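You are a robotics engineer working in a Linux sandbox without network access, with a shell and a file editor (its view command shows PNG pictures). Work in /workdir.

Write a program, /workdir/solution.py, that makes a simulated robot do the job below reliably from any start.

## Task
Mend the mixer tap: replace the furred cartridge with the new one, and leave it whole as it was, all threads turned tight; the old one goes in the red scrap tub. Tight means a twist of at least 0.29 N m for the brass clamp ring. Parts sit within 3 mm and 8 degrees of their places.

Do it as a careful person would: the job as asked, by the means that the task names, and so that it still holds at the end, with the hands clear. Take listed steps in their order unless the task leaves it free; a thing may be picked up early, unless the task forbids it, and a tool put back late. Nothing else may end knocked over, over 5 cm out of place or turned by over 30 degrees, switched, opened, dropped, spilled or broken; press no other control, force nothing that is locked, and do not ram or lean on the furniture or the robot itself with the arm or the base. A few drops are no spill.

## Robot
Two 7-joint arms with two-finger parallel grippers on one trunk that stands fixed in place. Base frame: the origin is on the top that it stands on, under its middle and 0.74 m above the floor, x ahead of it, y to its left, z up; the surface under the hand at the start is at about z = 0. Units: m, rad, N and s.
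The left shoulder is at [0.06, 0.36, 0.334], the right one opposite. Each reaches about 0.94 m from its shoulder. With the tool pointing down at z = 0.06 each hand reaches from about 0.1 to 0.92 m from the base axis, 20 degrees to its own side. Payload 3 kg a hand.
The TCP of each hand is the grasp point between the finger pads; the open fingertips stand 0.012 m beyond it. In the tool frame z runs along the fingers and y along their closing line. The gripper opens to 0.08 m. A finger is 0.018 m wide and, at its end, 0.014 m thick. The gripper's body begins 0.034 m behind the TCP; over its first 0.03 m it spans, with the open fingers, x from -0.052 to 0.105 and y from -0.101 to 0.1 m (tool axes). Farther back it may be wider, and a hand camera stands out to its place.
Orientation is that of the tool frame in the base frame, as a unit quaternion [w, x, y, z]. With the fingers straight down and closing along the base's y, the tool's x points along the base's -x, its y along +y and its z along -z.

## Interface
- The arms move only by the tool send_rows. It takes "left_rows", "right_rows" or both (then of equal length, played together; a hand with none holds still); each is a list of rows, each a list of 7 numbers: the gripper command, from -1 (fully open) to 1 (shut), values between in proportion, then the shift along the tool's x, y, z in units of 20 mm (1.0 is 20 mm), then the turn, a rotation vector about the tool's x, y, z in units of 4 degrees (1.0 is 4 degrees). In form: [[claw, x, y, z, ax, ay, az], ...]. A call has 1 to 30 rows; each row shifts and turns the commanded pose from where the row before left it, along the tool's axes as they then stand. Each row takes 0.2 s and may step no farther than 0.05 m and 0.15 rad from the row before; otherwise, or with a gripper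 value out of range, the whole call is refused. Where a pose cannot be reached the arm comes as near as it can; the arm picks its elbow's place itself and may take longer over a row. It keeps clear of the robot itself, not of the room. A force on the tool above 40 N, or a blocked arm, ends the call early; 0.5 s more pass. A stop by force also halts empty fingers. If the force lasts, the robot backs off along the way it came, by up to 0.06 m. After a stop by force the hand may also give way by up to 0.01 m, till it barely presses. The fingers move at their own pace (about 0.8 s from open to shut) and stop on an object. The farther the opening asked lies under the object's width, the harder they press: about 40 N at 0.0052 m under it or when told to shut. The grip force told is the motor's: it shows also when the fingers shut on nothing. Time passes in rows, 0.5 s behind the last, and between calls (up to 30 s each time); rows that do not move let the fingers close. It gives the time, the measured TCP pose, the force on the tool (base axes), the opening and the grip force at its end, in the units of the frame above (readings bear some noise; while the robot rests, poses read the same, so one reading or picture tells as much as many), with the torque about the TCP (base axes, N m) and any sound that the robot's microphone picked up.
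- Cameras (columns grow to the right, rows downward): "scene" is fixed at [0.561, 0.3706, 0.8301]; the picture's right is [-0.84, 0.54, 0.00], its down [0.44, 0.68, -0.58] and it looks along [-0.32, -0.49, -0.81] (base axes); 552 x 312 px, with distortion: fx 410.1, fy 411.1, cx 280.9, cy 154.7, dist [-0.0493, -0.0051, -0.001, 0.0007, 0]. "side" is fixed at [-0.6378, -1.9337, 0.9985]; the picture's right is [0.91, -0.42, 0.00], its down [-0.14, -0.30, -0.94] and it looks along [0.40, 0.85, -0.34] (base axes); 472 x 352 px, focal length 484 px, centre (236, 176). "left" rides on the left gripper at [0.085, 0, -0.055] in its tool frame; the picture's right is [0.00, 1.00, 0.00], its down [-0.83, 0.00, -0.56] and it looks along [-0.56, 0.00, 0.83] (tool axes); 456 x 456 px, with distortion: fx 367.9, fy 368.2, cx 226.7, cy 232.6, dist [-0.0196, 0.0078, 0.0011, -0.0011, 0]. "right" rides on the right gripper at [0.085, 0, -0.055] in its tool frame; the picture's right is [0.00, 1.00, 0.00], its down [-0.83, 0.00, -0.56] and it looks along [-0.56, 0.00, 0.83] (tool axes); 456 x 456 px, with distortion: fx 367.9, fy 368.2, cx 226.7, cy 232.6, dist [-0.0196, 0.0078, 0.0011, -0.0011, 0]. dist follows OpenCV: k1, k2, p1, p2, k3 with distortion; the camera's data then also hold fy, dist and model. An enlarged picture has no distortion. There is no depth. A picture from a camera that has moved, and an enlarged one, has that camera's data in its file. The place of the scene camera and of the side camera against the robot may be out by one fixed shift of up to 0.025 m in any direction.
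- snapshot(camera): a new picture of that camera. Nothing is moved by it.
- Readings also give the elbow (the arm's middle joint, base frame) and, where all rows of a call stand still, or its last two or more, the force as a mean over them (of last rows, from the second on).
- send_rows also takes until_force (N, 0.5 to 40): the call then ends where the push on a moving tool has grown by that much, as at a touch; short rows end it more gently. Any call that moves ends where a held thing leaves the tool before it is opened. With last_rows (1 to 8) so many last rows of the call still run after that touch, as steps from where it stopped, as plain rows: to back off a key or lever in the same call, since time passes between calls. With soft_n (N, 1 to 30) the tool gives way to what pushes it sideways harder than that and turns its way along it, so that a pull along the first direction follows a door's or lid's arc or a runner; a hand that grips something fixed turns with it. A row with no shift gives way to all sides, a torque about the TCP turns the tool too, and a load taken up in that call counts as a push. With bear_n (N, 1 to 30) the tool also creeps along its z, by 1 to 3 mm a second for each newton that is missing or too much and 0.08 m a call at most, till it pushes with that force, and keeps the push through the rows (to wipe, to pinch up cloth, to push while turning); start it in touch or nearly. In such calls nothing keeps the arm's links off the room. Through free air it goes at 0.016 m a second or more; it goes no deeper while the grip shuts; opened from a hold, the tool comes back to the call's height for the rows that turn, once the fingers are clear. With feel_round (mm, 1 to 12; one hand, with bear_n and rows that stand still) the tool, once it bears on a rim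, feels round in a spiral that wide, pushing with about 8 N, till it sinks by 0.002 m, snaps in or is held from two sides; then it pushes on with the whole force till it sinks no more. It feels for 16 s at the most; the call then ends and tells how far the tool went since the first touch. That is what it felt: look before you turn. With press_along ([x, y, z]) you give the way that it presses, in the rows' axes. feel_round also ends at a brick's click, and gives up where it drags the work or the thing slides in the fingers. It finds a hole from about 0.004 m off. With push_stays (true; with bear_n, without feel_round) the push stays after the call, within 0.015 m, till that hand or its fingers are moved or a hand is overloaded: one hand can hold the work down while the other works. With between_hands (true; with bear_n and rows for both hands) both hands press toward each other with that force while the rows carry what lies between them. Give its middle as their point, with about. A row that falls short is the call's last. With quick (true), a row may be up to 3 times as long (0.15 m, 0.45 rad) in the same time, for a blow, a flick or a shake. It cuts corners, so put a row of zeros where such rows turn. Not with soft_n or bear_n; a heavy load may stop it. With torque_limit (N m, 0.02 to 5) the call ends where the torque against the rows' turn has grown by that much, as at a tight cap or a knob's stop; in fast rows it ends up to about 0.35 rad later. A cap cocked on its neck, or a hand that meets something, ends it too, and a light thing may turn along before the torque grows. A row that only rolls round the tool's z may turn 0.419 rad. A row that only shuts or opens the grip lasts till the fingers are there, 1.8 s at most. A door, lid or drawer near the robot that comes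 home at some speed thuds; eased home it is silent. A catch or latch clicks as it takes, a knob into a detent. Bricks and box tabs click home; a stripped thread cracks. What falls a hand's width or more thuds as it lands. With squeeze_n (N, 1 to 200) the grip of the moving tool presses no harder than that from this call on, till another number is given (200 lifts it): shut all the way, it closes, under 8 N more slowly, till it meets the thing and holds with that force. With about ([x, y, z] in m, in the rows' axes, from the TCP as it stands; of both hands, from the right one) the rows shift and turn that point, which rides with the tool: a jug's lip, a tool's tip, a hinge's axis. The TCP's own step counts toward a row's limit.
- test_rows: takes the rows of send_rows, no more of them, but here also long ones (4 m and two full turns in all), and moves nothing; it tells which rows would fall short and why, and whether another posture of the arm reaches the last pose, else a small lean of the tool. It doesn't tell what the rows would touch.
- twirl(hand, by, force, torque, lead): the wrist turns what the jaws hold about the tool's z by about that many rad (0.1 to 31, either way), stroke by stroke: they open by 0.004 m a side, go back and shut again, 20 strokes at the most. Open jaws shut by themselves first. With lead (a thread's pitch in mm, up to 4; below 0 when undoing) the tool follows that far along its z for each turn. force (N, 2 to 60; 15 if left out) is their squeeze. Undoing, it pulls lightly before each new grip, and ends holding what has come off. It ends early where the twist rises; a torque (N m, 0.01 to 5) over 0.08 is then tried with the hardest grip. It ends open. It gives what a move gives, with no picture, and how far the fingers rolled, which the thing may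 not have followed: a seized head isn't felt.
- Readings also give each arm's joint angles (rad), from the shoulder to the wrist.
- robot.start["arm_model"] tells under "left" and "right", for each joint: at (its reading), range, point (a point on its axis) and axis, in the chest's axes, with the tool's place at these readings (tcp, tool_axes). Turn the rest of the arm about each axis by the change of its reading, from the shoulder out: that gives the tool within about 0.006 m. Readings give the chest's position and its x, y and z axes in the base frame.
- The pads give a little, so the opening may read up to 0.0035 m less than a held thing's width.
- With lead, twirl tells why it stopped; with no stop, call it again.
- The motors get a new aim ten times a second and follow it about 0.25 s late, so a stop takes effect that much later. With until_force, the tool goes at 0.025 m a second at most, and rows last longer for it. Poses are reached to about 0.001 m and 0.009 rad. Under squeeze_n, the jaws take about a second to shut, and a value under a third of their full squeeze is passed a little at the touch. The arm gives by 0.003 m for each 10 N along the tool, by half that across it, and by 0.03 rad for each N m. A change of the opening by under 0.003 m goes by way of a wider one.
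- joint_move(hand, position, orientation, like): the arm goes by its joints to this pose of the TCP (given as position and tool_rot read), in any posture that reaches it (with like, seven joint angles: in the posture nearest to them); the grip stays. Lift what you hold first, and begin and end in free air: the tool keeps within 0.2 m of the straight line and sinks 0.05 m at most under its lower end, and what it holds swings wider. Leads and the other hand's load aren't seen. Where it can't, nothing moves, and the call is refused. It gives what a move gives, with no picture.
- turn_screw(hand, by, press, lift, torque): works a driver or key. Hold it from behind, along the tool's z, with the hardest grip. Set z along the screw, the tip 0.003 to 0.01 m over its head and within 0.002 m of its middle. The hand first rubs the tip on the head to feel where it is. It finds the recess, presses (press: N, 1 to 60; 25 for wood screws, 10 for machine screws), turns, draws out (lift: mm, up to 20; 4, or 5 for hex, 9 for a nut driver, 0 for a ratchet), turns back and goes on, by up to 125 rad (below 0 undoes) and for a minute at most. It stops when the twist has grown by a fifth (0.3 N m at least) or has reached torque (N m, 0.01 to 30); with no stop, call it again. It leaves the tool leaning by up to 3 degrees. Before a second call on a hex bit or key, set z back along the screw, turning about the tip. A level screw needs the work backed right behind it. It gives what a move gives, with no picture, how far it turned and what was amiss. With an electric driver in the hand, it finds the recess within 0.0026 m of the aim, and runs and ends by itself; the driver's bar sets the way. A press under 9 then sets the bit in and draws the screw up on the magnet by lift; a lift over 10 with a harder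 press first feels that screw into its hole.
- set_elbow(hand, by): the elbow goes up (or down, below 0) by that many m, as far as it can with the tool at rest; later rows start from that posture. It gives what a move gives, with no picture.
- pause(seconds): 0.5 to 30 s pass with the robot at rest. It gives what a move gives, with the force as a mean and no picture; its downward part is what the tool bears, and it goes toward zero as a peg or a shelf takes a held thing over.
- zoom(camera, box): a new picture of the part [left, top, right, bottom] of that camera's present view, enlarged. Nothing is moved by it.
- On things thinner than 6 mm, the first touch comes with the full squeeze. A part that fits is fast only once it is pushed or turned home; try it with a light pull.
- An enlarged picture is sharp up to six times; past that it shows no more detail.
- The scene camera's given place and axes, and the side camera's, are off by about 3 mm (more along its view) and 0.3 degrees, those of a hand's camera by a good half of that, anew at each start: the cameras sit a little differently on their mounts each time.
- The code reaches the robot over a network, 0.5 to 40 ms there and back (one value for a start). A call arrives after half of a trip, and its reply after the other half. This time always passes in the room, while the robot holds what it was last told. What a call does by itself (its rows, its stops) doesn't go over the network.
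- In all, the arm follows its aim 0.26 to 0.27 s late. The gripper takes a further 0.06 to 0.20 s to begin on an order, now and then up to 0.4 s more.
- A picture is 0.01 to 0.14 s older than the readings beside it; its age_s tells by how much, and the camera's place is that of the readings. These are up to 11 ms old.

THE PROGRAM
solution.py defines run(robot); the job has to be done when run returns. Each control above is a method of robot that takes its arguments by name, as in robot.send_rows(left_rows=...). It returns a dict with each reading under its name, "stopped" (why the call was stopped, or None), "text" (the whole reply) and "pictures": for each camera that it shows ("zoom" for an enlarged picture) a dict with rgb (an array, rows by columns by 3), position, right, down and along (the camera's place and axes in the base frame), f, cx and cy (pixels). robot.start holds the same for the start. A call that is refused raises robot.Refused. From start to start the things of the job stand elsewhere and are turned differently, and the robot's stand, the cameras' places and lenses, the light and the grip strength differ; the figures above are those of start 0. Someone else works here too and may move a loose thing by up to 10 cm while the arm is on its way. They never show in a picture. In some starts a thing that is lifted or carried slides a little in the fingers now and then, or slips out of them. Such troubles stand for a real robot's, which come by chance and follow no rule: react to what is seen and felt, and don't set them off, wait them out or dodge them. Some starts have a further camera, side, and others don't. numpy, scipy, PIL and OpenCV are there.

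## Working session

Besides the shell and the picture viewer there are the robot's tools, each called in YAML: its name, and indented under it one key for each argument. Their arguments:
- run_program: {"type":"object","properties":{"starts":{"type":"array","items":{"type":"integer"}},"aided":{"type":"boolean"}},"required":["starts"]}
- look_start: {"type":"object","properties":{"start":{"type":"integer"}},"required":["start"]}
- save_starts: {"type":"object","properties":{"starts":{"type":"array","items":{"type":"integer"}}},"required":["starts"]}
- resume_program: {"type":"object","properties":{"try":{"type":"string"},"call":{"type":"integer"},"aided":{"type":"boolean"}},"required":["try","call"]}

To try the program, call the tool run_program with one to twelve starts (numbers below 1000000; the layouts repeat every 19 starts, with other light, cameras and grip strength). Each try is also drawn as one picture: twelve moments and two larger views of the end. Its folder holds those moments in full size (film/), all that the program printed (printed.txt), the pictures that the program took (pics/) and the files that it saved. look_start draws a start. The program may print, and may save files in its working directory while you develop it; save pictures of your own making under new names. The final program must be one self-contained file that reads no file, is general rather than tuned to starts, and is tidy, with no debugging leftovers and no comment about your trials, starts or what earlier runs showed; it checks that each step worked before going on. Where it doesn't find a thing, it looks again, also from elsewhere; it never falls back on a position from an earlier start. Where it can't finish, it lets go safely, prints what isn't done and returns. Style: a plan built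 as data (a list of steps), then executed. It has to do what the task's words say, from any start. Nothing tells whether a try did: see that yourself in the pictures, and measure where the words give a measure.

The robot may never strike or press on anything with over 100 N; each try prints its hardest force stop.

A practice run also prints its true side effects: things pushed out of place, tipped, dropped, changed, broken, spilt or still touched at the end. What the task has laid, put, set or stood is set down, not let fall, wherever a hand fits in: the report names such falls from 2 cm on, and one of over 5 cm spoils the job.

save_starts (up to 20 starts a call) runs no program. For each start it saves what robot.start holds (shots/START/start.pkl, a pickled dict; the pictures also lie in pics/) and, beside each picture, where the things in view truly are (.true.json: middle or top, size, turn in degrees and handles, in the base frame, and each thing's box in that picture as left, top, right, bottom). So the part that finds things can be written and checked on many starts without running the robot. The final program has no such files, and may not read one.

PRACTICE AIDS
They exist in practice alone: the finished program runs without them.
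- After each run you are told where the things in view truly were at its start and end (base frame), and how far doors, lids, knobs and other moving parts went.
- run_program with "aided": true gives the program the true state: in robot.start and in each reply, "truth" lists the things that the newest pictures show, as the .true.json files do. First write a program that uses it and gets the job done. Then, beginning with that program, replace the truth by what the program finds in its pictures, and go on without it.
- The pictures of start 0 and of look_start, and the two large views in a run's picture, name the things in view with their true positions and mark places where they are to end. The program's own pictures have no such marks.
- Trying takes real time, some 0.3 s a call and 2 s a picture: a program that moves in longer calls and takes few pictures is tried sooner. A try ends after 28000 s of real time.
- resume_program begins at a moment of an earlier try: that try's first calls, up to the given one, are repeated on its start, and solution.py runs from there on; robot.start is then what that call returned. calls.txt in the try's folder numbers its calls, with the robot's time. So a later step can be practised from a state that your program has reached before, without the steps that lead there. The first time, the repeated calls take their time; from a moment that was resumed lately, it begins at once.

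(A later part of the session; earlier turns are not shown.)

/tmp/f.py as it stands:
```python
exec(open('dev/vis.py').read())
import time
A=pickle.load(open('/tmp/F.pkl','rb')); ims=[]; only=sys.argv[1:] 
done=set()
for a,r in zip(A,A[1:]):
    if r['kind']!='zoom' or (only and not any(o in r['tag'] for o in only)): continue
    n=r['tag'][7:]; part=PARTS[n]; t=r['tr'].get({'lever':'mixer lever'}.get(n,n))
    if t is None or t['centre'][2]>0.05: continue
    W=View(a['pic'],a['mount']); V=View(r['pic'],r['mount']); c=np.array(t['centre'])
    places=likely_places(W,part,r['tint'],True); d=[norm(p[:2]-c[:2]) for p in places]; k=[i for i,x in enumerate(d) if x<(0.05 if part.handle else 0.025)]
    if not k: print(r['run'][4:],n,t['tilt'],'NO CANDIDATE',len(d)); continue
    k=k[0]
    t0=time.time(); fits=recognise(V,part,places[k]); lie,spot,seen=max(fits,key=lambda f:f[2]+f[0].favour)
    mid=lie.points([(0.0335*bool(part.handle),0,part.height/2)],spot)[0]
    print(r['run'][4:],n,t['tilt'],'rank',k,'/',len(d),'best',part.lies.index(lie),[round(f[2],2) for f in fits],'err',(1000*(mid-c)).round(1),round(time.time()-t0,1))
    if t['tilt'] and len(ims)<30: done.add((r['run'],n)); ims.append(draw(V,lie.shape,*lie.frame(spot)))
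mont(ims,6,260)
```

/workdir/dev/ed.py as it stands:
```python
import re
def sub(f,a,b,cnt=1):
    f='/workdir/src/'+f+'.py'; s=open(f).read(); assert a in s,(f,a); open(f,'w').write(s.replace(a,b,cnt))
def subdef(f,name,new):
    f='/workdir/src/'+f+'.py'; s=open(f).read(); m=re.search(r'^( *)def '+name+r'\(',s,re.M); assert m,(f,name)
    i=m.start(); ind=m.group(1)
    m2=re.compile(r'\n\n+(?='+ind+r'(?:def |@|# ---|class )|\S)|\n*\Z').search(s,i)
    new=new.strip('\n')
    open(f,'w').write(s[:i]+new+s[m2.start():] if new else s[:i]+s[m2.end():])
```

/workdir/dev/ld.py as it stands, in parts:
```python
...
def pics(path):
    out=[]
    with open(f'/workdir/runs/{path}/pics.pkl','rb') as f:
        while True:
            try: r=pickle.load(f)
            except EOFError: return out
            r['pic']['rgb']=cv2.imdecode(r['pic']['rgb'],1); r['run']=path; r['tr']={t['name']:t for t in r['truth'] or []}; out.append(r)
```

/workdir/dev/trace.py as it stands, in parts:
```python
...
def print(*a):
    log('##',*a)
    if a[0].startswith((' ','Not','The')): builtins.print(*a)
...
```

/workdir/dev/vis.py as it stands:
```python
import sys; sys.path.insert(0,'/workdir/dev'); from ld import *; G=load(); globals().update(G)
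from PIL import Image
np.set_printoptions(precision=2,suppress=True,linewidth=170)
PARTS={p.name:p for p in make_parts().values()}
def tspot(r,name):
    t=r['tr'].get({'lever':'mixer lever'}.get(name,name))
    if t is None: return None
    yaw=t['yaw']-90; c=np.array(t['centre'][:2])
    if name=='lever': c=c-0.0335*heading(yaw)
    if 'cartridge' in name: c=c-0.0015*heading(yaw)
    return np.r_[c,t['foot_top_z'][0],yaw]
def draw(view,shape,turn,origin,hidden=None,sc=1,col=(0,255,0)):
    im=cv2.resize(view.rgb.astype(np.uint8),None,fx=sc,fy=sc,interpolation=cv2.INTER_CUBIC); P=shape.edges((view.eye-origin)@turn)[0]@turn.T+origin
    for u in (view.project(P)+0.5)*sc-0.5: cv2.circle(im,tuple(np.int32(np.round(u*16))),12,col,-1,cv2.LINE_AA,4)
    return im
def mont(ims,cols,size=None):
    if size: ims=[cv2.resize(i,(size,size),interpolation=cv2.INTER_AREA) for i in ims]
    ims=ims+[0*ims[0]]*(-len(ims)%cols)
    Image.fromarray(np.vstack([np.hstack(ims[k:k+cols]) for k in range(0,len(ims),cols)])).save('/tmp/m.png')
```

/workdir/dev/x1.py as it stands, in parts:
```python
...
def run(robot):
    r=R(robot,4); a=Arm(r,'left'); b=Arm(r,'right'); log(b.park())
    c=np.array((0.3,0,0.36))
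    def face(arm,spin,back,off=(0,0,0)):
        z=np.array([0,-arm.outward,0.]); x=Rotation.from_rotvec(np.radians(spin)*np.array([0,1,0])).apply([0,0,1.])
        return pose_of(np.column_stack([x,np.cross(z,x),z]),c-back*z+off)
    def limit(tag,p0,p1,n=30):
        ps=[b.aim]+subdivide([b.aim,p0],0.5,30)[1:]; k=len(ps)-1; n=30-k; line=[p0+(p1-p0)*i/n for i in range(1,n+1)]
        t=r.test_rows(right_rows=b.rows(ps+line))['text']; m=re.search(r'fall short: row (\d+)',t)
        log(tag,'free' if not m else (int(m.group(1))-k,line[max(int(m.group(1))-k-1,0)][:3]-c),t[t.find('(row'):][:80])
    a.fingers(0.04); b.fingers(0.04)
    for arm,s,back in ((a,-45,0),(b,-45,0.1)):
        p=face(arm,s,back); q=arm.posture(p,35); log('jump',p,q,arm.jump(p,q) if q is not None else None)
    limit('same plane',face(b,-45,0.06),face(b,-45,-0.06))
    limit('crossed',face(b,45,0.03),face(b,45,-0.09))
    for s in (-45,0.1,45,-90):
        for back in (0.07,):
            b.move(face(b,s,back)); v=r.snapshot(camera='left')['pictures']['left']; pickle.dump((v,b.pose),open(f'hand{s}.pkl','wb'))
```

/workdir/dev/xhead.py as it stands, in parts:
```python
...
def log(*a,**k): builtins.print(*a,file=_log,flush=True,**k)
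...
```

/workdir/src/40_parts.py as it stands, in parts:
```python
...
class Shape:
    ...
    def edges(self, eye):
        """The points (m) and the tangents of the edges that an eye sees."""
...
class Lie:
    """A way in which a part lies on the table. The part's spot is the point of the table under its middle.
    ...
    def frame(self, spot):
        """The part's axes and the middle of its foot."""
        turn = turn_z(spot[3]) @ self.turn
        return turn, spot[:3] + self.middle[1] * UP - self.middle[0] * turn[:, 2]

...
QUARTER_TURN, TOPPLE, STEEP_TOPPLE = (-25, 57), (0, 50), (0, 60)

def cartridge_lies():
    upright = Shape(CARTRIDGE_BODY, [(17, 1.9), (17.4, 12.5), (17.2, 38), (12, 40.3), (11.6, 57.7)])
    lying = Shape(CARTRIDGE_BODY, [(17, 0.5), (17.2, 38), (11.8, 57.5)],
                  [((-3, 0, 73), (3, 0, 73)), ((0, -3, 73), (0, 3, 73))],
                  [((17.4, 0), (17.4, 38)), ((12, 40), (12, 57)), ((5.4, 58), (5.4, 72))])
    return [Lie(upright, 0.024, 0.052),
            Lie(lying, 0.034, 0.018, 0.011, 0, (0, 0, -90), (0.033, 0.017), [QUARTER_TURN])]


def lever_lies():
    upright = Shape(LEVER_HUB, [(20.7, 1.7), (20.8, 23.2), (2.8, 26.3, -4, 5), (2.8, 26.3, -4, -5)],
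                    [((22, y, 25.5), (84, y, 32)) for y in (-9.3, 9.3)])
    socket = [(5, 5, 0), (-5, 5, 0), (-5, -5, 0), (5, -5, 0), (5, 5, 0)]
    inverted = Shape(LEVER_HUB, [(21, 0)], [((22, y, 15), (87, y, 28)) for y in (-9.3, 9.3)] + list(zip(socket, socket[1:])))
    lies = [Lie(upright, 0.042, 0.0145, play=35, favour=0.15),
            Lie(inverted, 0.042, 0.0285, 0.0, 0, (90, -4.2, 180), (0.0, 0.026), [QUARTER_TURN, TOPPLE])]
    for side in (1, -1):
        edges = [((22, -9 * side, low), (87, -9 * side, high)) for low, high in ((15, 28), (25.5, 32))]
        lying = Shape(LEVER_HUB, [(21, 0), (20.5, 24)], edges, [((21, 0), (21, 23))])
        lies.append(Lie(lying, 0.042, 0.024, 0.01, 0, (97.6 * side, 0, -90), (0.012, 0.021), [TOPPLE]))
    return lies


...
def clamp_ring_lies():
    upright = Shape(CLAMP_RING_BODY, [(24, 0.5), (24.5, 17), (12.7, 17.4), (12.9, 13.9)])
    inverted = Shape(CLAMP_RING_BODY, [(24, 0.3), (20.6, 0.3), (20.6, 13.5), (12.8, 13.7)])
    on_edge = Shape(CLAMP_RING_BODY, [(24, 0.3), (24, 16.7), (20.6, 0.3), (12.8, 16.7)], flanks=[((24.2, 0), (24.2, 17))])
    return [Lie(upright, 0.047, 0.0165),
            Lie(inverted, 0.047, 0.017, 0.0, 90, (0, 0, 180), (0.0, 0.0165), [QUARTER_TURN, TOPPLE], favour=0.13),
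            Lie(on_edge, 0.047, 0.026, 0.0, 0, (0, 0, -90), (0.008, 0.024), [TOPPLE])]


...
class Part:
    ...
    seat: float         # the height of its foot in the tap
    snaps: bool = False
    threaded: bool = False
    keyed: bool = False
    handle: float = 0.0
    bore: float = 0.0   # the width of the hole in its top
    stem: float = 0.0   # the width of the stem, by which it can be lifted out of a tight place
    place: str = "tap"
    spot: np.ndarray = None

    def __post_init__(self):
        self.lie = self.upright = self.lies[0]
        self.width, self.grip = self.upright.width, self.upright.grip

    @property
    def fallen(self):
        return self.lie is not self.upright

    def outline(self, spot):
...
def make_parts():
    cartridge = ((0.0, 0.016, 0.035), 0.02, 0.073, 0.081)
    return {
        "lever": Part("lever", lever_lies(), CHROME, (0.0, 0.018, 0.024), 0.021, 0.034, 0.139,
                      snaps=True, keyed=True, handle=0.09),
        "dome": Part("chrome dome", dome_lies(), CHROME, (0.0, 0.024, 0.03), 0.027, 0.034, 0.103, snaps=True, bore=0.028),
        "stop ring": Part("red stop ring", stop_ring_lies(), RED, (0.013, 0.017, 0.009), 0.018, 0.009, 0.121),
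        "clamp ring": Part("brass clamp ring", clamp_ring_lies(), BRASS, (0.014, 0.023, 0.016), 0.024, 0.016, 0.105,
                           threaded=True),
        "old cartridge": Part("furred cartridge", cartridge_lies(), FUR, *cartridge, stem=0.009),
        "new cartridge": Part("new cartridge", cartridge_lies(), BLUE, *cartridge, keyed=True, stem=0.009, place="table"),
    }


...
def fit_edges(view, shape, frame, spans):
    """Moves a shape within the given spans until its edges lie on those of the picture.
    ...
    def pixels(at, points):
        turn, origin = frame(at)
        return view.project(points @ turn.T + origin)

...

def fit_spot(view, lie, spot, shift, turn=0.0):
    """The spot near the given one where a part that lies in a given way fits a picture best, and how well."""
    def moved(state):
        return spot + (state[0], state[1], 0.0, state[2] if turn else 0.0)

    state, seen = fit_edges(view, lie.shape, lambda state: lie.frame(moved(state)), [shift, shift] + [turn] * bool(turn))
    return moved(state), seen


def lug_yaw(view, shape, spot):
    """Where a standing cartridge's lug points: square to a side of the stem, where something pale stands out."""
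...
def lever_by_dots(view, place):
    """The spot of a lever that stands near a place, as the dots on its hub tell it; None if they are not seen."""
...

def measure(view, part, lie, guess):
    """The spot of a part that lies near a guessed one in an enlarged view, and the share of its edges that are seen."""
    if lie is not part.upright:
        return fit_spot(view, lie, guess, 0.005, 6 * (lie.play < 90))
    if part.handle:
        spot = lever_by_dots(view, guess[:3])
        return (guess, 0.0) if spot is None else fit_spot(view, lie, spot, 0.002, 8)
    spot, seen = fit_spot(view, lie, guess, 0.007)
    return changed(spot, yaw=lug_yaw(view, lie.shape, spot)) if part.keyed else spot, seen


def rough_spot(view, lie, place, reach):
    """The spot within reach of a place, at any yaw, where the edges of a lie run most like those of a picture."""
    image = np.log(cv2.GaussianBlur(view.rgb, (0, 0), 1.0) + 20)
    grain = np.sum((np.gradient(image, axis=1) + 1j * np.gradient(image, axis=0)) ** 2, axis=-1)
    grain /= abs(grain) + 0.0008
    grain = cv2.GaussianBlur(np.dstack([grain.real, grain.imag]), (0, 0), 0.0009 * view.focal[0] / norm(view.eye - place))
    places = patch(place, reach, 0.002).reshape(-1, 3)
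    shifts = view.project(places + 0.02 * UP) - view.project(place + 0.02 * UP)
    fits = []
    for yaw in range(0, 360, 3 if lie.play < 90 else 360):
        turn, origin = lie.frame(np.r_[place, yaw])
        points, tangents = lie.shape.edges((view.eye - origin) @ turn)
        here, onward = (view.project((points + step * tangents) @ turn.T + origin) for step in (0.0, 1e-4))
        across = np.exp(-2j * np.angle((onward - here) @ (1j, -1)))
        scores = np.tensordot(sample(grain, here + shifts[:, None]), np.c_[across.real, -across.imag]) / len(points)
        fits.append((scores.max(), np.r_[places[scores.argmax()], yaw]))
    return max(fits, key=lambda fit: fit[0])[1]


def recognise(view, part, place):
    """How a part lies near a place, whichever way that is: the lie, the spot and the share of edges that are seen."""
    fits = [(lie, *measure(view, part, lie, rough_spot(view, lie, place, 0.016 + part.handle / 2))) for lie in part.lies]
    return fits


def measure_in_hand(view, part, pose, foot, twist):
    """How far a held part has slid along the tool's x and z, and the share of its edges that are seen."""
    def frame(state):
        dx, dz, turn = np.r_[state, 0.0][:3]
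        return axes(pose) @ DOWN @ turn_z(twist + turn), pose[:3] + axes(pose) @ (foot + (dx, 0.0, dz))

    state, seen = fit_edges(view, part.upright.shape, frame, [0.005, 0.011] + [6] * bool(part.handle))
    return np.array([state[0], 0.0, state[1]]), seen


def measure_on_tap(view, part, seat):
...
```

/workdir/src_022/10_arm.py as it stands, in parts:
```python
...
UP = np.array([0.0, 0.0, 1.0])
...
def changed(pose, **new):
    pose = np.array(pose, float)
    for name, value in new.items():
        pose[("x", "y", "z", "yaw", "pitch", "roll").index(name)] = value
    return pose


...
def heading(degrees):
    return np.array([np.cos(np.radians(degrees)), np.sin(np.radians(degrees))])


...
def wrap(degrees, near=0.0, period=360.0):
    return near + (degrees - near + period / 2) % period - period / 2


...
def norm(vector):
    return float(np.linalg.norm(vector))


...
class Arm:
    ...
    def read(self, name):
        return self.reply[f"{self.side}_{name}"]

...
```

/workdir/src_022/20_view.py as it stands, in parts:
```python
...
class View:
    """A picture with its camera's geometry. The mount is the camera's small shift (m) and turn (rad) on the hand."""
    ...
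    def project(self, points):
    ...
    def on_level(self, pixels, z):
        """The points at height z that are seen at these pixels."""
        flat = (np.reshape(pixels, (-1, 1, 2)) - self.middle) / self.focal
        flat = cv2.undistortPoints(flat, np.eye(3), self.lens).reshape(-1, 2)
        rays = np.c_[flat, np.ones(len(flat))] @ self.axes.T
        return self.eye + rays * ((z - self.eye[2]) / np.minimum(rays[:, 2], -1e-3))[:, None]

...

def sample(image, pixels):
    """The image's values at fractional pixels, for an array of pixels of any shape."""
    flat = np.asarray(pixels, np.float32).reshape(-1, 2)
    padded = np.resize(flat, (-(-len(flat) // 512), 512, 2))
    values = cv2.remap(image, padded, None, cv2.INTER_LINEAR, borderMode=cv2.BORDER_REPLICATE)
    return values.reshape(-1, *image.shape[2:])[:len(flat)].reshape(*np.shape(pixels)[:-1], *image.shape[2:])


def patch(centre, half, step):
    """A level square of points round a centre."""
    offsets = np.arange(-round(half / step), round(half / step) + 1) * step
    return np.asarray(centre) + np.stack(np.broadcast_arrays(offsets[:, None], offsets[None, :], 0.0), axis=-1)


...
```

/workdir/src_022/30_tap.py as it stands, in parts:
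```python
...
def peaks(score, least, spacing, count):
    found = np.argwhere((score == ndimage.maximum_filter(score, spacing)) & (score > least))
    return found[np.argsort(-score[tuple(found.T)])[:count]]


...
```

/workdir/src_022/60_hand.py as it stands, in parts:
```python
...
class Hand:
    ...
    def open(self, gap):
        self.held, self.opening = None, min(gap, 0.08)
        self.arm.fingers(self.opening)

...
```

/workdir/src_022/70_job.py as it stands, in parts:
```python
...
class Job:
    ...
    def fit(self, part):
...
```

View /tmp/m.png

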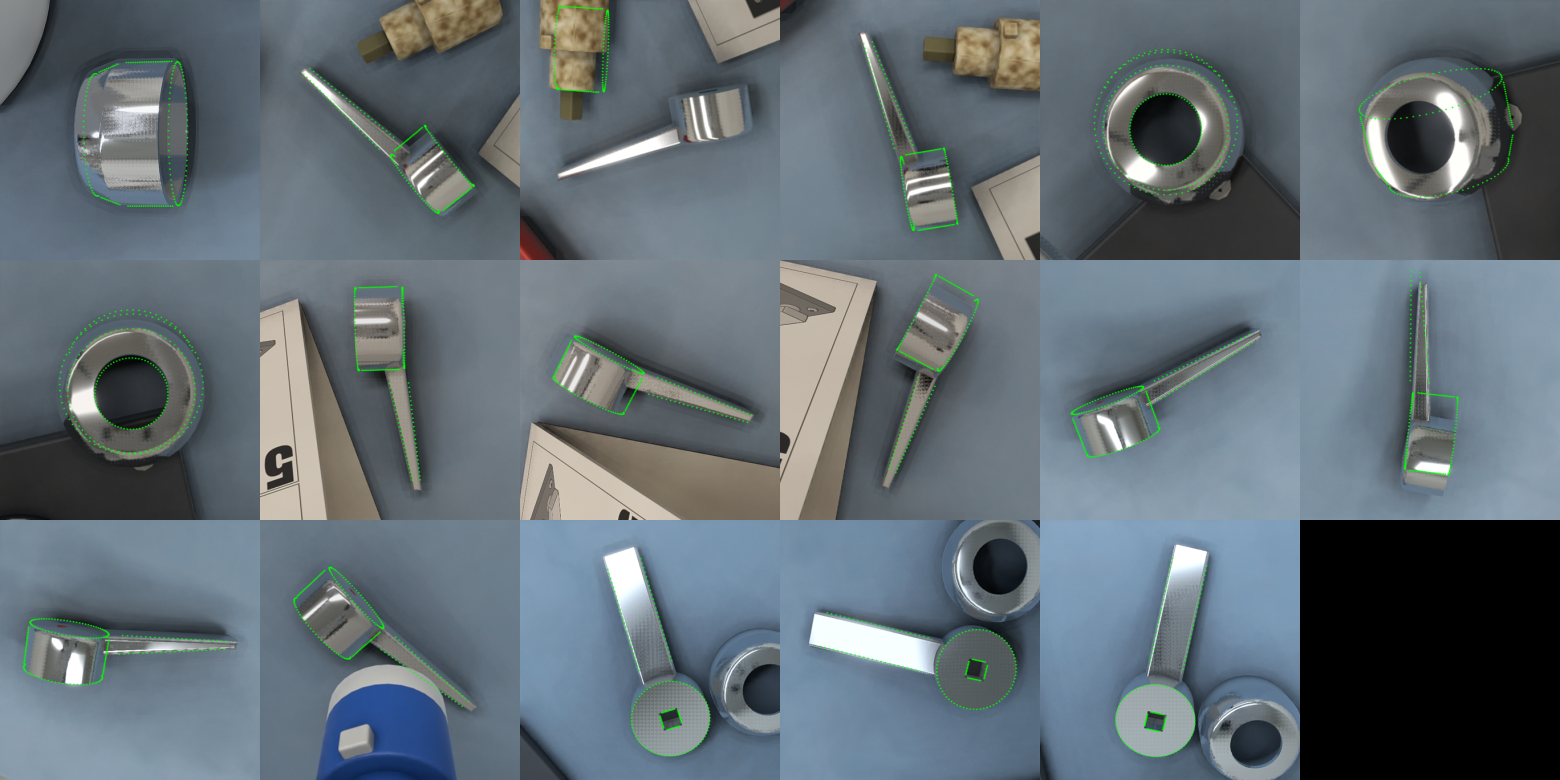

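```bash
cd /workdir && python3 - <<'E'
import sys; sys.path.insert(0,'dev')
from ed import *
subdef('40_parts','rough_spot','''
def grain_of(view, blur):
    """The direction of a picture's edges, as vectors at twice their angle; blur is given in pixels."""
    image = np.log(cv2.GaussianBlur(view.rgb, (0, 0), 1.0) + 20)
    grain = np.sum((np.gradient(image, axis=1) + 1j * np.gradient(image, axis=0)) ** 2, axis=-1)
    grain /= abs(grain) + 0.0008
    return cv2.GaussianBlur(np.dstack([grain.real, grain.imag]), (0, 0), blur)


def agreement(view, grain, lie, spot, shifts=np.zeros((1, 2))):
    """How well the edges of a lie run with the grain of a picture, when moved by each of the shifts (pixels)."""
    turn, origin = lie.frame(spot)
    points, tangents = lie.shape.edges((view.eye - origin) @ turn)
    here, onward = (view.project((points + step * tangents) @ turn.T + origin) for step in (0.0, 1e-4))
    across = np.exp(2j * np.angle((onward - here) @ (1j, -1)))
    return np.tensordot(sample(grain, here + shifts[:, None], cv2.BORDER_CONSTANT), np.c_[across.real, across.imag]) / len(points)
''')
subdef('40_parts','recognise','''
def recognise(view, part, place):
    """How a part lies near a place, whichever way that is: the lie, the spot and the share of edges that are seen."""
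    scale = view.focal[0] / norm(view.eye - place)
    coarse, fine = grain_of(view, 0.0012 * scale), grain_of(view, 0.0004 * scale)
    places = patch(place, 0.016 + part.handle / 2, 0.0025).reshape(-1, 3)
    shifts = view.project(places + 0.02 * UP) - view.project(place + 0.02 * UP)
    fits = []
    for lie in part.lies:
        yaws = np.arange(0, 360, 360 if lie.play == 90 else 4)
        scores = np.array([agreement(view, coarse, lie, np.r_[place, yaw], shifts) for yaw in yaws])
        yaw, index = np.unravel_index(scores.argmax(), scores.shape)
        spot, seen = measure(view, part, lie, np.r_[places[index], yaws[yaw]])
        fits.append((lie, spot, seen, scores.max(), agreement(view, fine, lie, spot)[0]))
    return fits
''')
sub('20_view','def sample(image, pixels):','def sample(image, pixels, border=cv2.BORDER_REPLICATE):')
sub('20_view','borderMode=cv2.BORDER_REPLICATE)','borderMode=border)')
E
sed -i 's/\[round(f\[2\],2) for f in fits\]/" | ".join("%.2f %.2f %.2f"%f[2:] for f in fits)/; s/key=lambda f:f\[2\]+f\[0\].favour/key=lambda f:f[2]+f[4]+f[0].favour/' /tmp/f.py
(python3 /tmp/f.py lever > /tmp/o1.txt &  python3 /tmp/f.py dome ring cartridge > /tmp/o2.txt; wait); cat /tmp/o1.txt /tmp/o2.txt | sed 's/start//; s/chrome //; s/brass clamp/brass/; s/red stop/stop/; s/cartridge/c/; s/ rank//'
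```

```text
Traceback (most recent call last):
  File "/tmp/f.py", line 13, in <module>
    t0=time.time(); fits=recognise(V,part,places[k]); lie,spot,seen=max(fits,key=lambda f:f[2]+f[4]+f[0].favour)
                                                      ^^^^^^^^^^^^^
ValueError: too many values to unpack (expected 3)
Traceback (most recent call last):
  File "/tmp/f.py", line 13, in <module>
    t0=time.time(); fits=recognise(V,part,places[k]); lie,spot,seen=max(fits,key=lambda f:f[2]+f[4]+f[0].favour)
                                                      ^^^^^^^^^^^^^
ValueError: too many values to unpack (expected 3)
```

```bash
cd /workdir && sed -i 's/lie,spot,seen=max/lie,spot,seen,*_=max/' /tmp/f.py
(python3 /tmp/f.py lever > /tmp/o1.txt &  python3 /tmp/f.py dome ring cartridge > /tmp/o2.txt; wait); cat /tmp/o1.txt /tmp/o2.txt | sed 's/start//; s/chrome //; s/brass clamp/brass/; s/red stop/stop/; s/cartridge/c/; s/ rank//; s/ ring//; s/ best//; s/ err.*\[/[/; s/0\././g; s/  */ /g' | sort -k2,2 -s | awk '{print}' | cut -c1-130
```

```text
0 brass 0 0 / 1 0 .99 .54 .89 | .46 .32 .36 | .37 .22 .04[-.2 -.2 . ] .8
0 brass 0 0 / 2 0 .99 .51 .88 | .53 .33 .37 | .60 .23 .27[-.2 -.4 . ] .7
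0 brass 0 0 / 1 0 1.00 .57 .88 | .44 .31 .36 | .35 .18 -.03[-.2 -.4 . ] .7
3 brass 180 0 / 2 1 .88 .67 .75 | .96 .75 .84 | .66 .25 .27[.6 .4 .5] .8
3 brass 180 0 / 2 1 .93 .73 .85 | .89 .75 .84 | .55 .26 -.02[.3 .8 .5] 1.0
3 brass 180 0 / 1 1 .84 .60 .66 | .98 .73 .82 | .65 .24 .23[.6 .6 .5] 1.0
5 brass 180 0 / 1 1 .91 .66 .77 | .93 .72 .82 | .59 .25 .00[ .8 -.1 .5] .7
5 brass 180 0 / 1 1 .94 .68 .84 | .95 .76 .85 | .55 .35 .05[-.1 . .5] 1.1
5 brass 180 0 / 1 1 .87 .63 .72 | .92 .67 .77 | .54 .26 .18[ 1. -.1 .5] 1.2
7 brass 0 0 / 1 0 .99 .58 .90 | .47 .30 .36 | .50 .22 .25[ .5 -1.2 . ] .7
7 brass 0 0 / 1 0 1.00 .58 .89 | .48 .30 .32 | .41 .25 .08[ .3 -.4 . ] .8
7 brass 0 0 / 1 0 .99 .61 .89 | .50 .31 .37 | .35 .20 .04[ .7 -.8 . ] 1.1
9 brass 0 0 / 1 0 .99 .55 .88 | .50 .26 .30 | .31 .23 .03[ .1 -.1 . ] 1.3
9 brass 0 0 / 1 0 1.00 .56 .89 | .62 .26 .37 | .56 .24 .27[-.1 . . ] .7
9 brass 0 0 / 1 0 1.00 .51 .88 | .54 .26 .33 | .54 .19 .19[ .1 -.1 . ] 1.1
1 brass 180 0 / 1 1 .91 .65 .77 | .92 .73 .80 | .47 .24 .03[1. .3 .5] .7
1 brass 180 0 / 1 1 .95 .63 .78 | .97 .71 .81 | .51 .26 .02[ .6 -. .5] .7
1 brass 180 0 / 1 1 .85 .61 .56 | .94 .65 .71 | .71 .23 .09[-1. .7 .5] 1.0
12 brass 180 0 / 2 1 .97 .68 .82 | .94 .73 .79 | .62 .24 .02[1.7 .3 .5] .7
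12 brass 180 0 / 2 1 .93 .66 .82 | .95 .77 .84 | .63 .25 .07[ .2 -.7 .5] 1.4
12 brass 180 0 / 1 1 .87 .61 .70 | .94 .70 .78 | .67 .25 .27[ 1.4 -.5 .5] 1.4
0 dome 104 0 / 7 2 .59 .20 .17 | .58 .20 .15 | .80 .26 .37[1.8 1.3 . ] .8
3 dome 0 1 / 8 0 .95 .50 .71 | .74 .37 .40 | .73 .34 .37[-.6 .7 . ] 1.0
3 dome 0 NO CANDIDATE 8
3 dome 0 2 / 7 0 .93 .46 .70 | .62 .32 .34 | .74 .29 .36[-.2 .5 . ] 1.2
5 dome 16 4 / 7 0 .78 .37 .52 | .76 .36 .42 | .71 .26 .28[-3.1 .3 -7. ] .5
5 dome 16 3 / 8 1 .64 .30 .39 | .70 .29 .35 | .72 .27 .30[ 1.4 1.3 -7. ] 1.0
5 dome 16 2 / 5 0 .74 .37 .47 | .66 .32 .34 | .68 .23 .27[-1.5 .7 -7. ] .7
7 dome 0 1 / 8 0 .98 .39 .68 | .63 .36 .38 | .65 .28 .29[.3 .2 . ] .6
7 dome 0 1 / 8 0 .88 .42 .66 | .64 .35 .38 | .65 .28 .31[ .3 -. . ] 1.1
7 dome 0 1 / 5 0 .98 .43 .69 | .56 .28 .31 | .74 .27 .31[.3 .5 . ] .7
9 dome 0 0 / 8 0 .97 .38 .67 | .74 .35 .41 | .65 .27 .32[ .3 -.7 . ] .7
9 dome 0 0 / 8 0 .89 .40 .65 | .69 .31 .36 | .66 .27 .30[ .2 -.5 . ] 1.0
9 dome 0 0 / 5 0 .98 .43 .69 | .50 .27 .24 | .74 .29 .32[ .2 -.2 . ] 1.2
1 dome 0 1 / 6 0 .90 .45 .69 | .72 .35 .38 | .83 .33 .33[.1 .3 . ] 1.1
1 dome 0 1 / 8 0 .94 .43 .68 | .68 .36 .38 | .82 .30 .38[. .2 . ] .6
1 dome 0 0 / 4 0 .95 .50 .72 | .68 .35 .38 | .77 .34 .38[-.1 .4 . ] .7
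10 dome 0 NO CANDIDATE 6
10 dome 0 NO CANDIDATE 8
10 dome 0 NO CANDIDATE 8
12 dome 0 2 / 8 0 .97 .44 .69 | .64 .34 .37 | .78 .29 .35[.5 . . ] .8
12 dome 0 3 / 8 0 .95 .42 .68 | .69 .33 .36 | .72 .29 .35[.5 .1 . ] 1.2
12 dome 0 3 / 6 0 .97 .45 .70 | .67 .30 .33 | .80 .27 .31[ .3 -. . ] 1.2
0 furred c 90 0 / 3 1 .77 .23 .18 | .89 .32 .54[ 1.6 -.1 -1. ] 1.2
0 furred c 90 0 / 3 1 .75 .21 .23 | .87 .31 .51[ 1.1 -. -1. ] .7
0 furred c 90 0 / 2 1 .79 .17 .18 | .92 .35 .60[ 1.5 -.4 -1. ] .7
3 furred c 0 0 / 2 0 .98 .43 .65 | .31 .11 .10[ .9 -.8 .5] 1.1
3 furred c 0 0 / 1 0 .98 .48 .65 | .27 .10 .13[ .9 -.9 .5] 1.0
3 furred c 0 0 / 1 0 .98 .42 .69 | .29 .12 .15[ .9 -.9 .5] .7
5 furred c 90 0 / 4 1 .77 .19 .19 | .82 .27 .54[ 1.3 -.3 -2. ] .9
5 furred c 90 0 / 5 1 .71 .16 .21 | .91 .25 .58[ 1.3 .3 -2. ] 1.0
5 furred c 90 0 / 1 1 .68 .15 .11 | .91 .29 .61[ 2. -.5 -2. ] .8
7 furred c 90 0 / 2 1 .78 .18 .23 | .89 .38 .61[ .8 -1.5 . ] 1.3
7 furred c 90 0 / 2 1 .71 .17 .20 | .84 .39 .57[ .4 -2.2 . ] .9
7 furred c 90 0 / 1 1 .75 .19 .22 | .89 .36 .66[ .9 -.7 . ] 1.9
9 furred c 90 0 / 3 1 .72 .16 .19 | .85 .31 .59[ .3 -2.2 . ] 1.1
9 furred c 90 0 / 3 1 .64 .23 .23 | .80 .30 .52[-.1 -1.9 . ] .8
9 furred c 90 0 / 1 1 .77 .17 .18 | .89 .36 .60[ .7 -2.1 . ] 1.4
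1 furred c 90 0 / 3 1 .72 .17 .17 | .83 .26 .50[ .3 .9 -2. ] .9
1 furred c 90 0 / 2 1 .69 .18 .26 | .86 .32 .56[ . 1.2 -2. ] 1.1
1 furred c 90 0 / 1 1 .79 .16 .18 | .82 .31 .49[ .4 .8 -2. ] 1.1
10 furred c 90 0 / 4 1 .72 .18 .18 | .91 .36 .59[-.3 -1.1 . ] 1.5
10 furred c 90 0 / 4 1 .70 .18 .18 | .82 .28 .53[-.7 -1.4 . ] 1.3
10 furred c 90 0 / 3 1 .59 .16 .13 | .69 .24 .39[ .5 -1.5 . ] 1.4
12 furred c 90 0 / 1 1 .72 .21 .20 | .85 .31 .58[ 2.3 -.4 . ] 1.7
0 lever 0 0 / 8 0 .95 .43 .75 | .93 .38 .44 | .82 .23 .28 | .81 .20 .29[-.3 -.1 -. ] 12.6
0 lever 0 0 / 5 0 .87 .46 .66 | .88 .37 .42 | .69 .27 .34 | .74 .25 .30[-.6 -.3 . ] 12.8
0 lever 0 0 / 4 0 .98 .47 .77 | .84 .36 .38 | .73 .22 .26 | .84 .22 .25[-. .1 . ] 11.2
3 lever 0 0 / 5 0 .91 .38 .68 | .72 .35 .43 | .82 .23 .36 | .78 .23 .30[-.1 .8 -. ] 1.0
3 lever 0 0 / 5 0 .98 .40 .73 | .86 .38 .49 | .79 .25 .34 | .68 .24 .30[-.5 .4 . ] 11.0
3 lever 0 0 / 4 0 .92 .42 .69 | .72 .34 .44 | .44 .21 .19 | .73 .25 .33[.2 .5 . ] 13.0
5 lever 90 1 / 8 2 .53 .20 .04 | .68 .26 .30 | .87 .37 .56 | .74 .25 .28[-3.2 -. -.4] 14.3
5 lever 90 1 / 8 2 .00 .21 .25 | .47 .26 .17 | .84 .39 .50 | .73 .22 .26[-.2 .1 -.4] 13.0
5 lever 90 2 / 6 2 .00 .20 .21 | .47 .22 .20 | .85 .36 .53 | .38 .24 .17[-2.3 .1 -.4] 15.0
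7 lever 0 1 / 8 0 .98 .42 .74 | .86 .35 .38 | .85 .26 .31 | .77 .21 .30[.4 .3 . ] 12.4
7 lever 0 0 / 8 0 .94 .39 .64 | .88 .34 .41 | .81 .27 .31 | .81 .23 .25[ .3 -. -. ] 13.2
7 lever 0 0 / 6 0 .96 .51 .74 | .84 .34 .41 | .83 .26 .25 | .79 .19 .34[ .5 .8 -. ] 11.8
9 lever 90 1 / 5 2 .54 .20 .11 | .62 .26 .32 | .88 .44 .60 | .50 .30 .27[ 7.6 -.8 -.4] 8.3
9 lever 90 2 / 7 2 .00 .23 .26 | .62 .26 .29 | .78 .39 .38 | .68 .28 .34[1.3 .7 -.4] 9.5
9 lever 90 0 / 4 2 .55 .21 .10 | .66 .26 .33 | .82 .39 .54 | .65 .29 .28[-4.5 .9 -.4] 9.4
1 lever 90 0 / 1 2 .00 .22 .21 | .61 .23 .27 | .72 .38 .34 | .61 .29 .31[-7. 13.1 -.4] 12.0
1 lever 90 0 / 3 2 .00 .20 .23 | .51 .21 .28 | .79 .42 .51 | .74 .29 .38[-3.9 1.1 -.4] 1.7
1 lever 90 0 / 3 2 .61 .23 .05 | .68 .27 .21 | .88 .36 .49 | .52 .24 .24[ .1 -.2 -.4] 9.8
10 lever 90 0 / 6 2 .00 .16 .18 | .57 .21 .30 | .86 .31 .49 | .78 .19 .34[ .7 -. -.4] 9.6
12 lever 176 0 / 8 1 .00 .34 .35 | 1.00 .44 .83 | .70 .30 .36 | .71 .32 .38[ 1.3 -.6 -.5] 9.5
12 lever 176 2 / 8 1 .00 .35 .46 | .99 .43 .74 | .52 .22 .25 | .78 .25 .31[ .9 -.6 -.5] 8.7
12 lever 176 0 / 7 1 .00 .37 .44 | 1.00 .43 .86 | .71 .31 .30 | .61 .28 .33[ 1.4 -.5 -.5] 8.6
0 new c 0 0 / 1 0 1.00 .59 .75 | .57 .13 .12[.4 1.3 .5] .7
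0 new c 0 0 / 1 0 1.00 .56 .76 | .45 .13 .07[.2 .9 .5] .8
0 new c 0 0 / 1 0 .99 .51 .80 | .42 .14 .16[.3 1.3 .5] 1.1
3 new c 90 0 / 1 1 .45 .16 .18 | .84 .30 .56[-. 1. -2.] 1.0
3 new c 90 0 / 1 1 .49 .14 .19 | .92 .35 .63[-.1 1.8 -2. ] 1.3
3 new c 90 0 / 1 1 .47 .16 .14 | .85 .34 .55[ .1 .8 -2. ] 1.1
5 new c 0 0 / 1 0 1.00 .59 .75 | .43 .17 .14[ 2.2 -1. .5] 1.0
5 new c 0 0 / 1 0 1.00 .59 .78 | .39 .14 .14[ 1.7 -.6 .5] .8
5 new c 0 0 / 1 0 .96 .53 .75 | .43 .16 .15[ 1.7 -.7 .5] 1.5
7 new c 90 0 / 1 1 .35 .15 .16 | .90 .39 .68[.9 .4 . ] 1.0
7 new c 90 0 / 1 1 .44 .13 .15 | .88 .31 .58[.5 .7 . ] 1.4
7 new c 90 0 / 1 1 .38 .17 .17 | .94 .38 .63[1.2 .7 . ] .9
9 new c 0 0 / 1 0 1.00 .59 .80 | .46 .14 .18[-.4 -.6 .5] .8
9 new c 0 0 / 1 0 1.00 .57 .76 | .42 .14 .18[-.7 -1. .5] 1.6
9 new c 0 0 / 1 0 1.00 .52 .80 | .49 .16 .21[-.5 -.5 .5] 1.3
1 new c 90 0 / 1 1 .40 .14 .17 | .87 .33 .59[-. -1.6 -1. ] 1.0
1 new c 90 0 / 1 1 .42 .13 .14 | .87 .28 .57[-.5 -2.2 -1. ] 1.1
1 new c 90 0 / 1 1 .43 .12 .10 | .90 .34 .52[ .4 -1.6 -1. ] 1.6
12 new c 0 0 / 1 0 .99 .55 .73 | .27 .12 .12[ 2.4 -1.4 .5] 2.1
12 new c 0 0 / 1 0 .98 .56 .76 | .30 .11 .13[ 1.9 -1.5 .5] 2.9
12 new c 0 0 / 1 0 1.00 .52 .80 | .34 .13 .14[ 1.9 -1.3 .5] 2.8
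0 stop 180 0 / 1 0 1.00 .65 .90 | .56 .16 .14[-. -.4 -.5] .7
0 stop 180 0 / 1 0 1.00 .64 .90 | .43 .18 .20[-.2 -.1 -.5] .8
0 stop 180 0 / 1 0 1.00 .68 .90 | .41 .16 .10[ .1 -.3 -.5] .7
3 stop 0 0 / 1 0 1.00 .68 .91 | .55 .18 .19[-.2 .4 -.5] .8
3 stop 0 0 / 2 0 1.00 .70 .91 | .46 .18 .14[-.3 .5 -.5] .7
3 stop 0 0 / 1 0 1.00 .67 .91 | .44 .14 .12[-.2 .4 -.5] .6
5 stop 180 0 / 1 0 1.00 .64 .91 | .39 .17 .17[-.2 -1. -.5] .8
5 stop 180 0 / 1 0 1.00 .69 .90 | .36 .17 .18[-.4 -.8 -.5] .4
5 stop 180 0 / 2 0 1.00 .66 .90 | .38 .15 .12[-. -1. -.5] .4
7 stop 180 0 / 1 0 1.00 .67 .90 | .39 .15 .18[ .6 -.4 -.5] .8
7 stop 180 0 / 2 0 1.00 .70 .91 | .38 .18 .13[ .3 -.5 -.5] .6
7 stop 180 0 / 1 0 1.00 .66 .90 | .35 .16 .14[ .5 -.3 -.5] .6
9 stop 90 0 / 1 1 .49 .09 .12 | 1.00 .39 .69[-.5 -1.2 -.2] .9
9 stop 90 0 / 1 1 .34 .11 .12 | .99 .36 .69[ .9 -.3 -.2] .9
9 stop 90 0 / 1 1 .53 .12 .13 | 1.00 .42 .73[-.6 -1.1 -.2] .4
1 stop 0 0 / 2 0 1.00 .66 .89 | .50 .15 .15[ .2 .1 -.5] .8
1 stop 0 0 / 1 0 1.00 .66 .91 | .43 .14 .16[ .2 . -.5] .9
1 stop 0 0 / 1 0 1.00 .68 .89 | .49 .17 .14[ .1 .4 -.5] .7
12 stop 0 0 / 1 0 1.00 .65 .90 | .37 .16 .17[ 1.2 -.3 -.5] 1.1
12 stop 0 0 / 2 0 1.00 .66 .90 | .38 .18 .19[ .8 -.3 -.5] .9
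12 stop 0 0 / 1 0 1.00 .67 .90 | .37 .14 .13[ 1.2 -.5 -.5] .6
```

```bash
cd /workdir && python3 - <<'E'
import sys; sys.path.insert(0,'dev')
from ed import *
# ---- parts
subdef('40_parts','agreement','''
def agreement(view, grain, lie, spot, shifts=np.zeros((1, 2)), every=1):
    """How well the edges of a lie run with the grain of a picture, when moved by each of the shifts (pixels)."""
    turn, origin = lie.frame(spot)
    points, tangents = (found[::every] for found in lie.shape.edges((view.eye - origin) @ turn))
    here, onward = (view.project((points + step * tangents) @ turn.T + origin) for step in (0.0, 1e-4))
    across = np.exp(2j * np.angle((onward - here) @ (1j, -1)))
    found = sample(grain, here + shifts[..., None, :], cv2.BORDER_CONSTANT)
    return np.tensordot(found, np.c_[across.real, across.imag]) / len(points)
''')
subdef('40_parts','recognise','''
def recognise(view, part, place):
    """The way in which a part lies near a place, in an enlarged view: a score from 0 to 1, the lie and the spot."""
    scale = view.focal[0] / norm(view.eye - place)
    coarse, fine = grain_of(view, 0.0012 * scale), grain_of(view, 0.0004 * scale)
    places = patch(place, 0.016 + part.handle / 2, 0.0025)
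    shifts = view.project(places + 0.02 * UP) - view.project(place + 0.02 * UP)
    fits = []
    for lie in part.lies:
        yaws = part.spot[3] + np.arange(-180, 180, 4) if lie.play < 90 else [part.spot[3]]
        scores = np.array([agreement(view, coarse, lie, np.r_[place, yaw], shifts, 3) for yaw in yaws])
        for yaw, *index in peaks(scores, 0.85 * scores.max(), 3, 4):
            if (spot := measure(view, part, lie, np.r_[places[tuple(index)], yaws[yaw]])) is not None:
                unturned = 0.015 * (heading(spot[3]) @ heading(part.spot[3]) - 1)
                fits.append((agreement(view, fine, lie, spot)[0] + lie.favour + unturned, lie, spot))
    return max(fits, key=lambda fit: fit[0], default=(0.0, None, None))
''')
subdef('40_parts','measure','''
def measure(view, part, lie, guess):
    """The spot of a part that lies in a given way near a guessed spot; None for a lever whose dots are not seen."""
    if lie is not part.upright:
        return fit_spot(view, lie, guess, 0.004, 5 * (lie.play < 90))
    if part.handle:
        spot = lever_by_dots(view, guess[:3])
        return None if spot is None else fit_spot(view, lie, spot, 0.002, 8)
    spot = fit_spot(view, lie, guess, 0.005)
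    return changed(spot, yaw=lug_yaw(view, lie.shape, spot)) if part.keyed else spot
''')
subdef('40_parts','fit_spot','''
def fit_spot(view, lie, spot, shift, turn=0.0):
    """The spot near the given one where a part that lies in a given way fits a picture best."""
    def moved(state):
        return spot + (state[0], state[1], 0.0, state[2] if turn else 0.0)

    return moved(fit_edges(view, lie.shape, lambda state: lie.frame(moved(state)), [shift, shift] + [turn] * bool(turn))[0])
''')
sub('40_parts',"Lie(upright, 0.042, 0.0145, play=35, favour=0.15)","Lie(upright, 0.042, 0.0145, play=35)")
sub('40_parts',"[QUARTER_TURN, TOPPLE], favour=0.13)","[QUARTER_TURN, TOPPLE], favour=0.12)")
sub('40_parts',"    spot: np.ndarray = None\n","    spot: np.ndarray = None\n    misses: int = 0     # how often it has been looked for in vain\n")
E
cat > /tmp/h.py <<'E'
exec(open('dev/vis.py').read())
import time,glob,re
runs=[p.split('/')[-1] for p in sorted(glob.glob('/workdir/runs/02[12]_start*'))][int(sys.argv[1])::2]
for run in runs:
    P=pics(run)
    for a,r in zip(P,P[1:]):
        if r['kind']!='zoom' or a['kind']!='snapshot' or not re.match('pick_up|find ',r['tag']): continue
        n=r['tag'].split(' ',1)[1]; part=PARTS[n]; t=tspot(r,n)
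        if t is None: continue
        V=View(r['pic'],r['mount']); c=V.on_level(V.size/2,part.height/2)[0]*(1,1,0)
        part.spot=[s for k,(p,s) in r['spots'].items() if k==n][0]
        t0=time.time(); sc,lie,spot=recognise(V,part,c)
        near=norm(c[:2]-t[:2])<0.03
        print(run,r['tag'][:4],n,'NEAR' if near else 'far',round(sc,2),lie and part.lies.index(lie),*(() if spot is None or not near else ((1000*(spot-t)[:2]).round(1),round(wrap(spot[3]-t[3]),1) if part.keyed else '')),r['tr'][{'lever':'mixer lever'}.get(n,n)]['tilt'],round(time.time()-t0,1),flush=True)
E
(python3 /tmp/h.py 0 > /tmp/o1.txt &  python3 /tmp/h.py 1 > /tmp/o2.txt; wait); cat /tmp/o1.txt /tmp/o2.txt > /tmp/o.txt; python3 - <<'E'
import collections,re
D=collections.defaultdict(list)
for l in open('/tmp/o.txt'):
    m=re.match(r'(\S+) (\S+) (.*) (NEAR|far) (\S+) (\S+) (.*)',l); D[m[2],m[3],m[4]].append((float(m[5]),m[6],m[1],m[7]))
for k,v in sorted(D.items()):
    v.sort(); print(k,len(v),'lies',collections.Counter(x[1] for x in v).most_common(),'med',v[len(v)//2][0]); 
    for x in (v[:3] if k[2]=='NEAR' else v[-3:]): print('     ',x)
    if k[2]=='NEAR':
        e=[max(abs(float(y)) for y in re.findall(r'-?\d+\.\d*',x[3][:x[3].index(']')])) for x in v if ']' in x[3]]; print('      max err',sorted(e)[-3:])
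E
```

```text
('find', 'brass clamp ring', 'NEAR') 2 lies [('0', 2)] med 0.87
      (0.83, '0', '022_start4', '[0.4 0. ]  0 2.1')
      (0.87, '0', '022_start23', '[ 0.2 -0. ]  0 0.6')
      max err [0.2, 0.4]
('find', 'chrome dome', 'NEAR') 1 lies [('0', 1)] med 0.69
      (0.69, '0', '021_start16', '[ 0.4 -0.7]  0 1.5')
      max err [0.7]
('find', 'lever', 'far') 35 lies [('3', 17), ('1', 12), ('2', 6)] med 0.26
      (0.31, '3', '021_start0', '176 6.8')
      (0.31, '3', '021_start0', '176 7.3')
      (0.32, '3', '021_start0', '176 5.9')
('find', 'new cartridge', 'NEAR') 2 lies [('0', 2)] med 0.8
      (0.76, '0', '022_start26', '[ 0.2 -0.3] 0.0 0 1.4')
      (0.8, '0', '022_start26', '[ 0.4 -0.7] 0.0 0 1.5')
      max err [0.3, 0.7]
('pick', 'brass clamp ring', 'NEAR') 25 lies [('0', 25)] med 0.84
      (0.79, '0', '022_start22', '[-0.2  0.7]  0 0.7')
      (0.82, '0', '021_start6', '[ 0.5 -0.4]  0 0.8')
      (0.82, '0', '022_start25', '[-0.  -0.4]  0 0.9')
      max err [0.9, 0.9, 1.2]
('pick', 'chrome dome', 'NEAR') 24 lies [('0', 24)] med 0.67
      (0.56, '0', '021_start15', '[-0.6  0.3]  0 0.6')
      (0.59, '0', '022_start25', '[-0.1 -0.6]  0 0.6')
      (0.61, '0', '022_start26', '[0.4 0.3]  0 0.7')
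      max err [0.6, 0.7, 0.8]
('pick', 'lever', 'NEAR') 29 lies [('0', 29)] med 0.64
      (0.6, '0', '022_start26', '[ 0.8 -0.6] -0.5 0 6.5')
      (0.62, '0', '021_start12', '[0.4 0.2] -0.6 0 7.2')
      (0.62, '0', '021_start15', '[ 0.1 -0.4] 0.4 0 3.7')
      max err [1.0, 1.1, 1.5]
('pick', 'lever', 'far') 1 lies [('0', 1)] med 0.61
      (0.61, '0', '022_start28', '0 7.5')
('pick', 'new cartridge', 'NEAR') 30 lies [('0', 30)] med 0.72
      (0.63, '0', '022_start26', '[-0.3 -0.1] -90.0 0 1.1')
      (0.66, '0', '021_start10', '[-0.3  0.1] 0.0 0 1.9')
      (0.66, '0', '022_start29', '[0.2 0.5] 0.0 0 0.8')
      max err [0.7, 0.9, 1.0]
('pick', 'red stop ring', 'NEAR') 23 lies [('0', 22), ('1', 1)] med 0.84
      (0.29, '1', '022_start25', '[-12.    3.2]  0 0.4')
      (0.82, '0', '021_start14', '[ 0.7 -0.5]  0 1.2')
      (0.82, '0', '021_start15', '[-0.7 -0.1]  0 0.6')
      max err [0.8, 0.9, 12.0]
```

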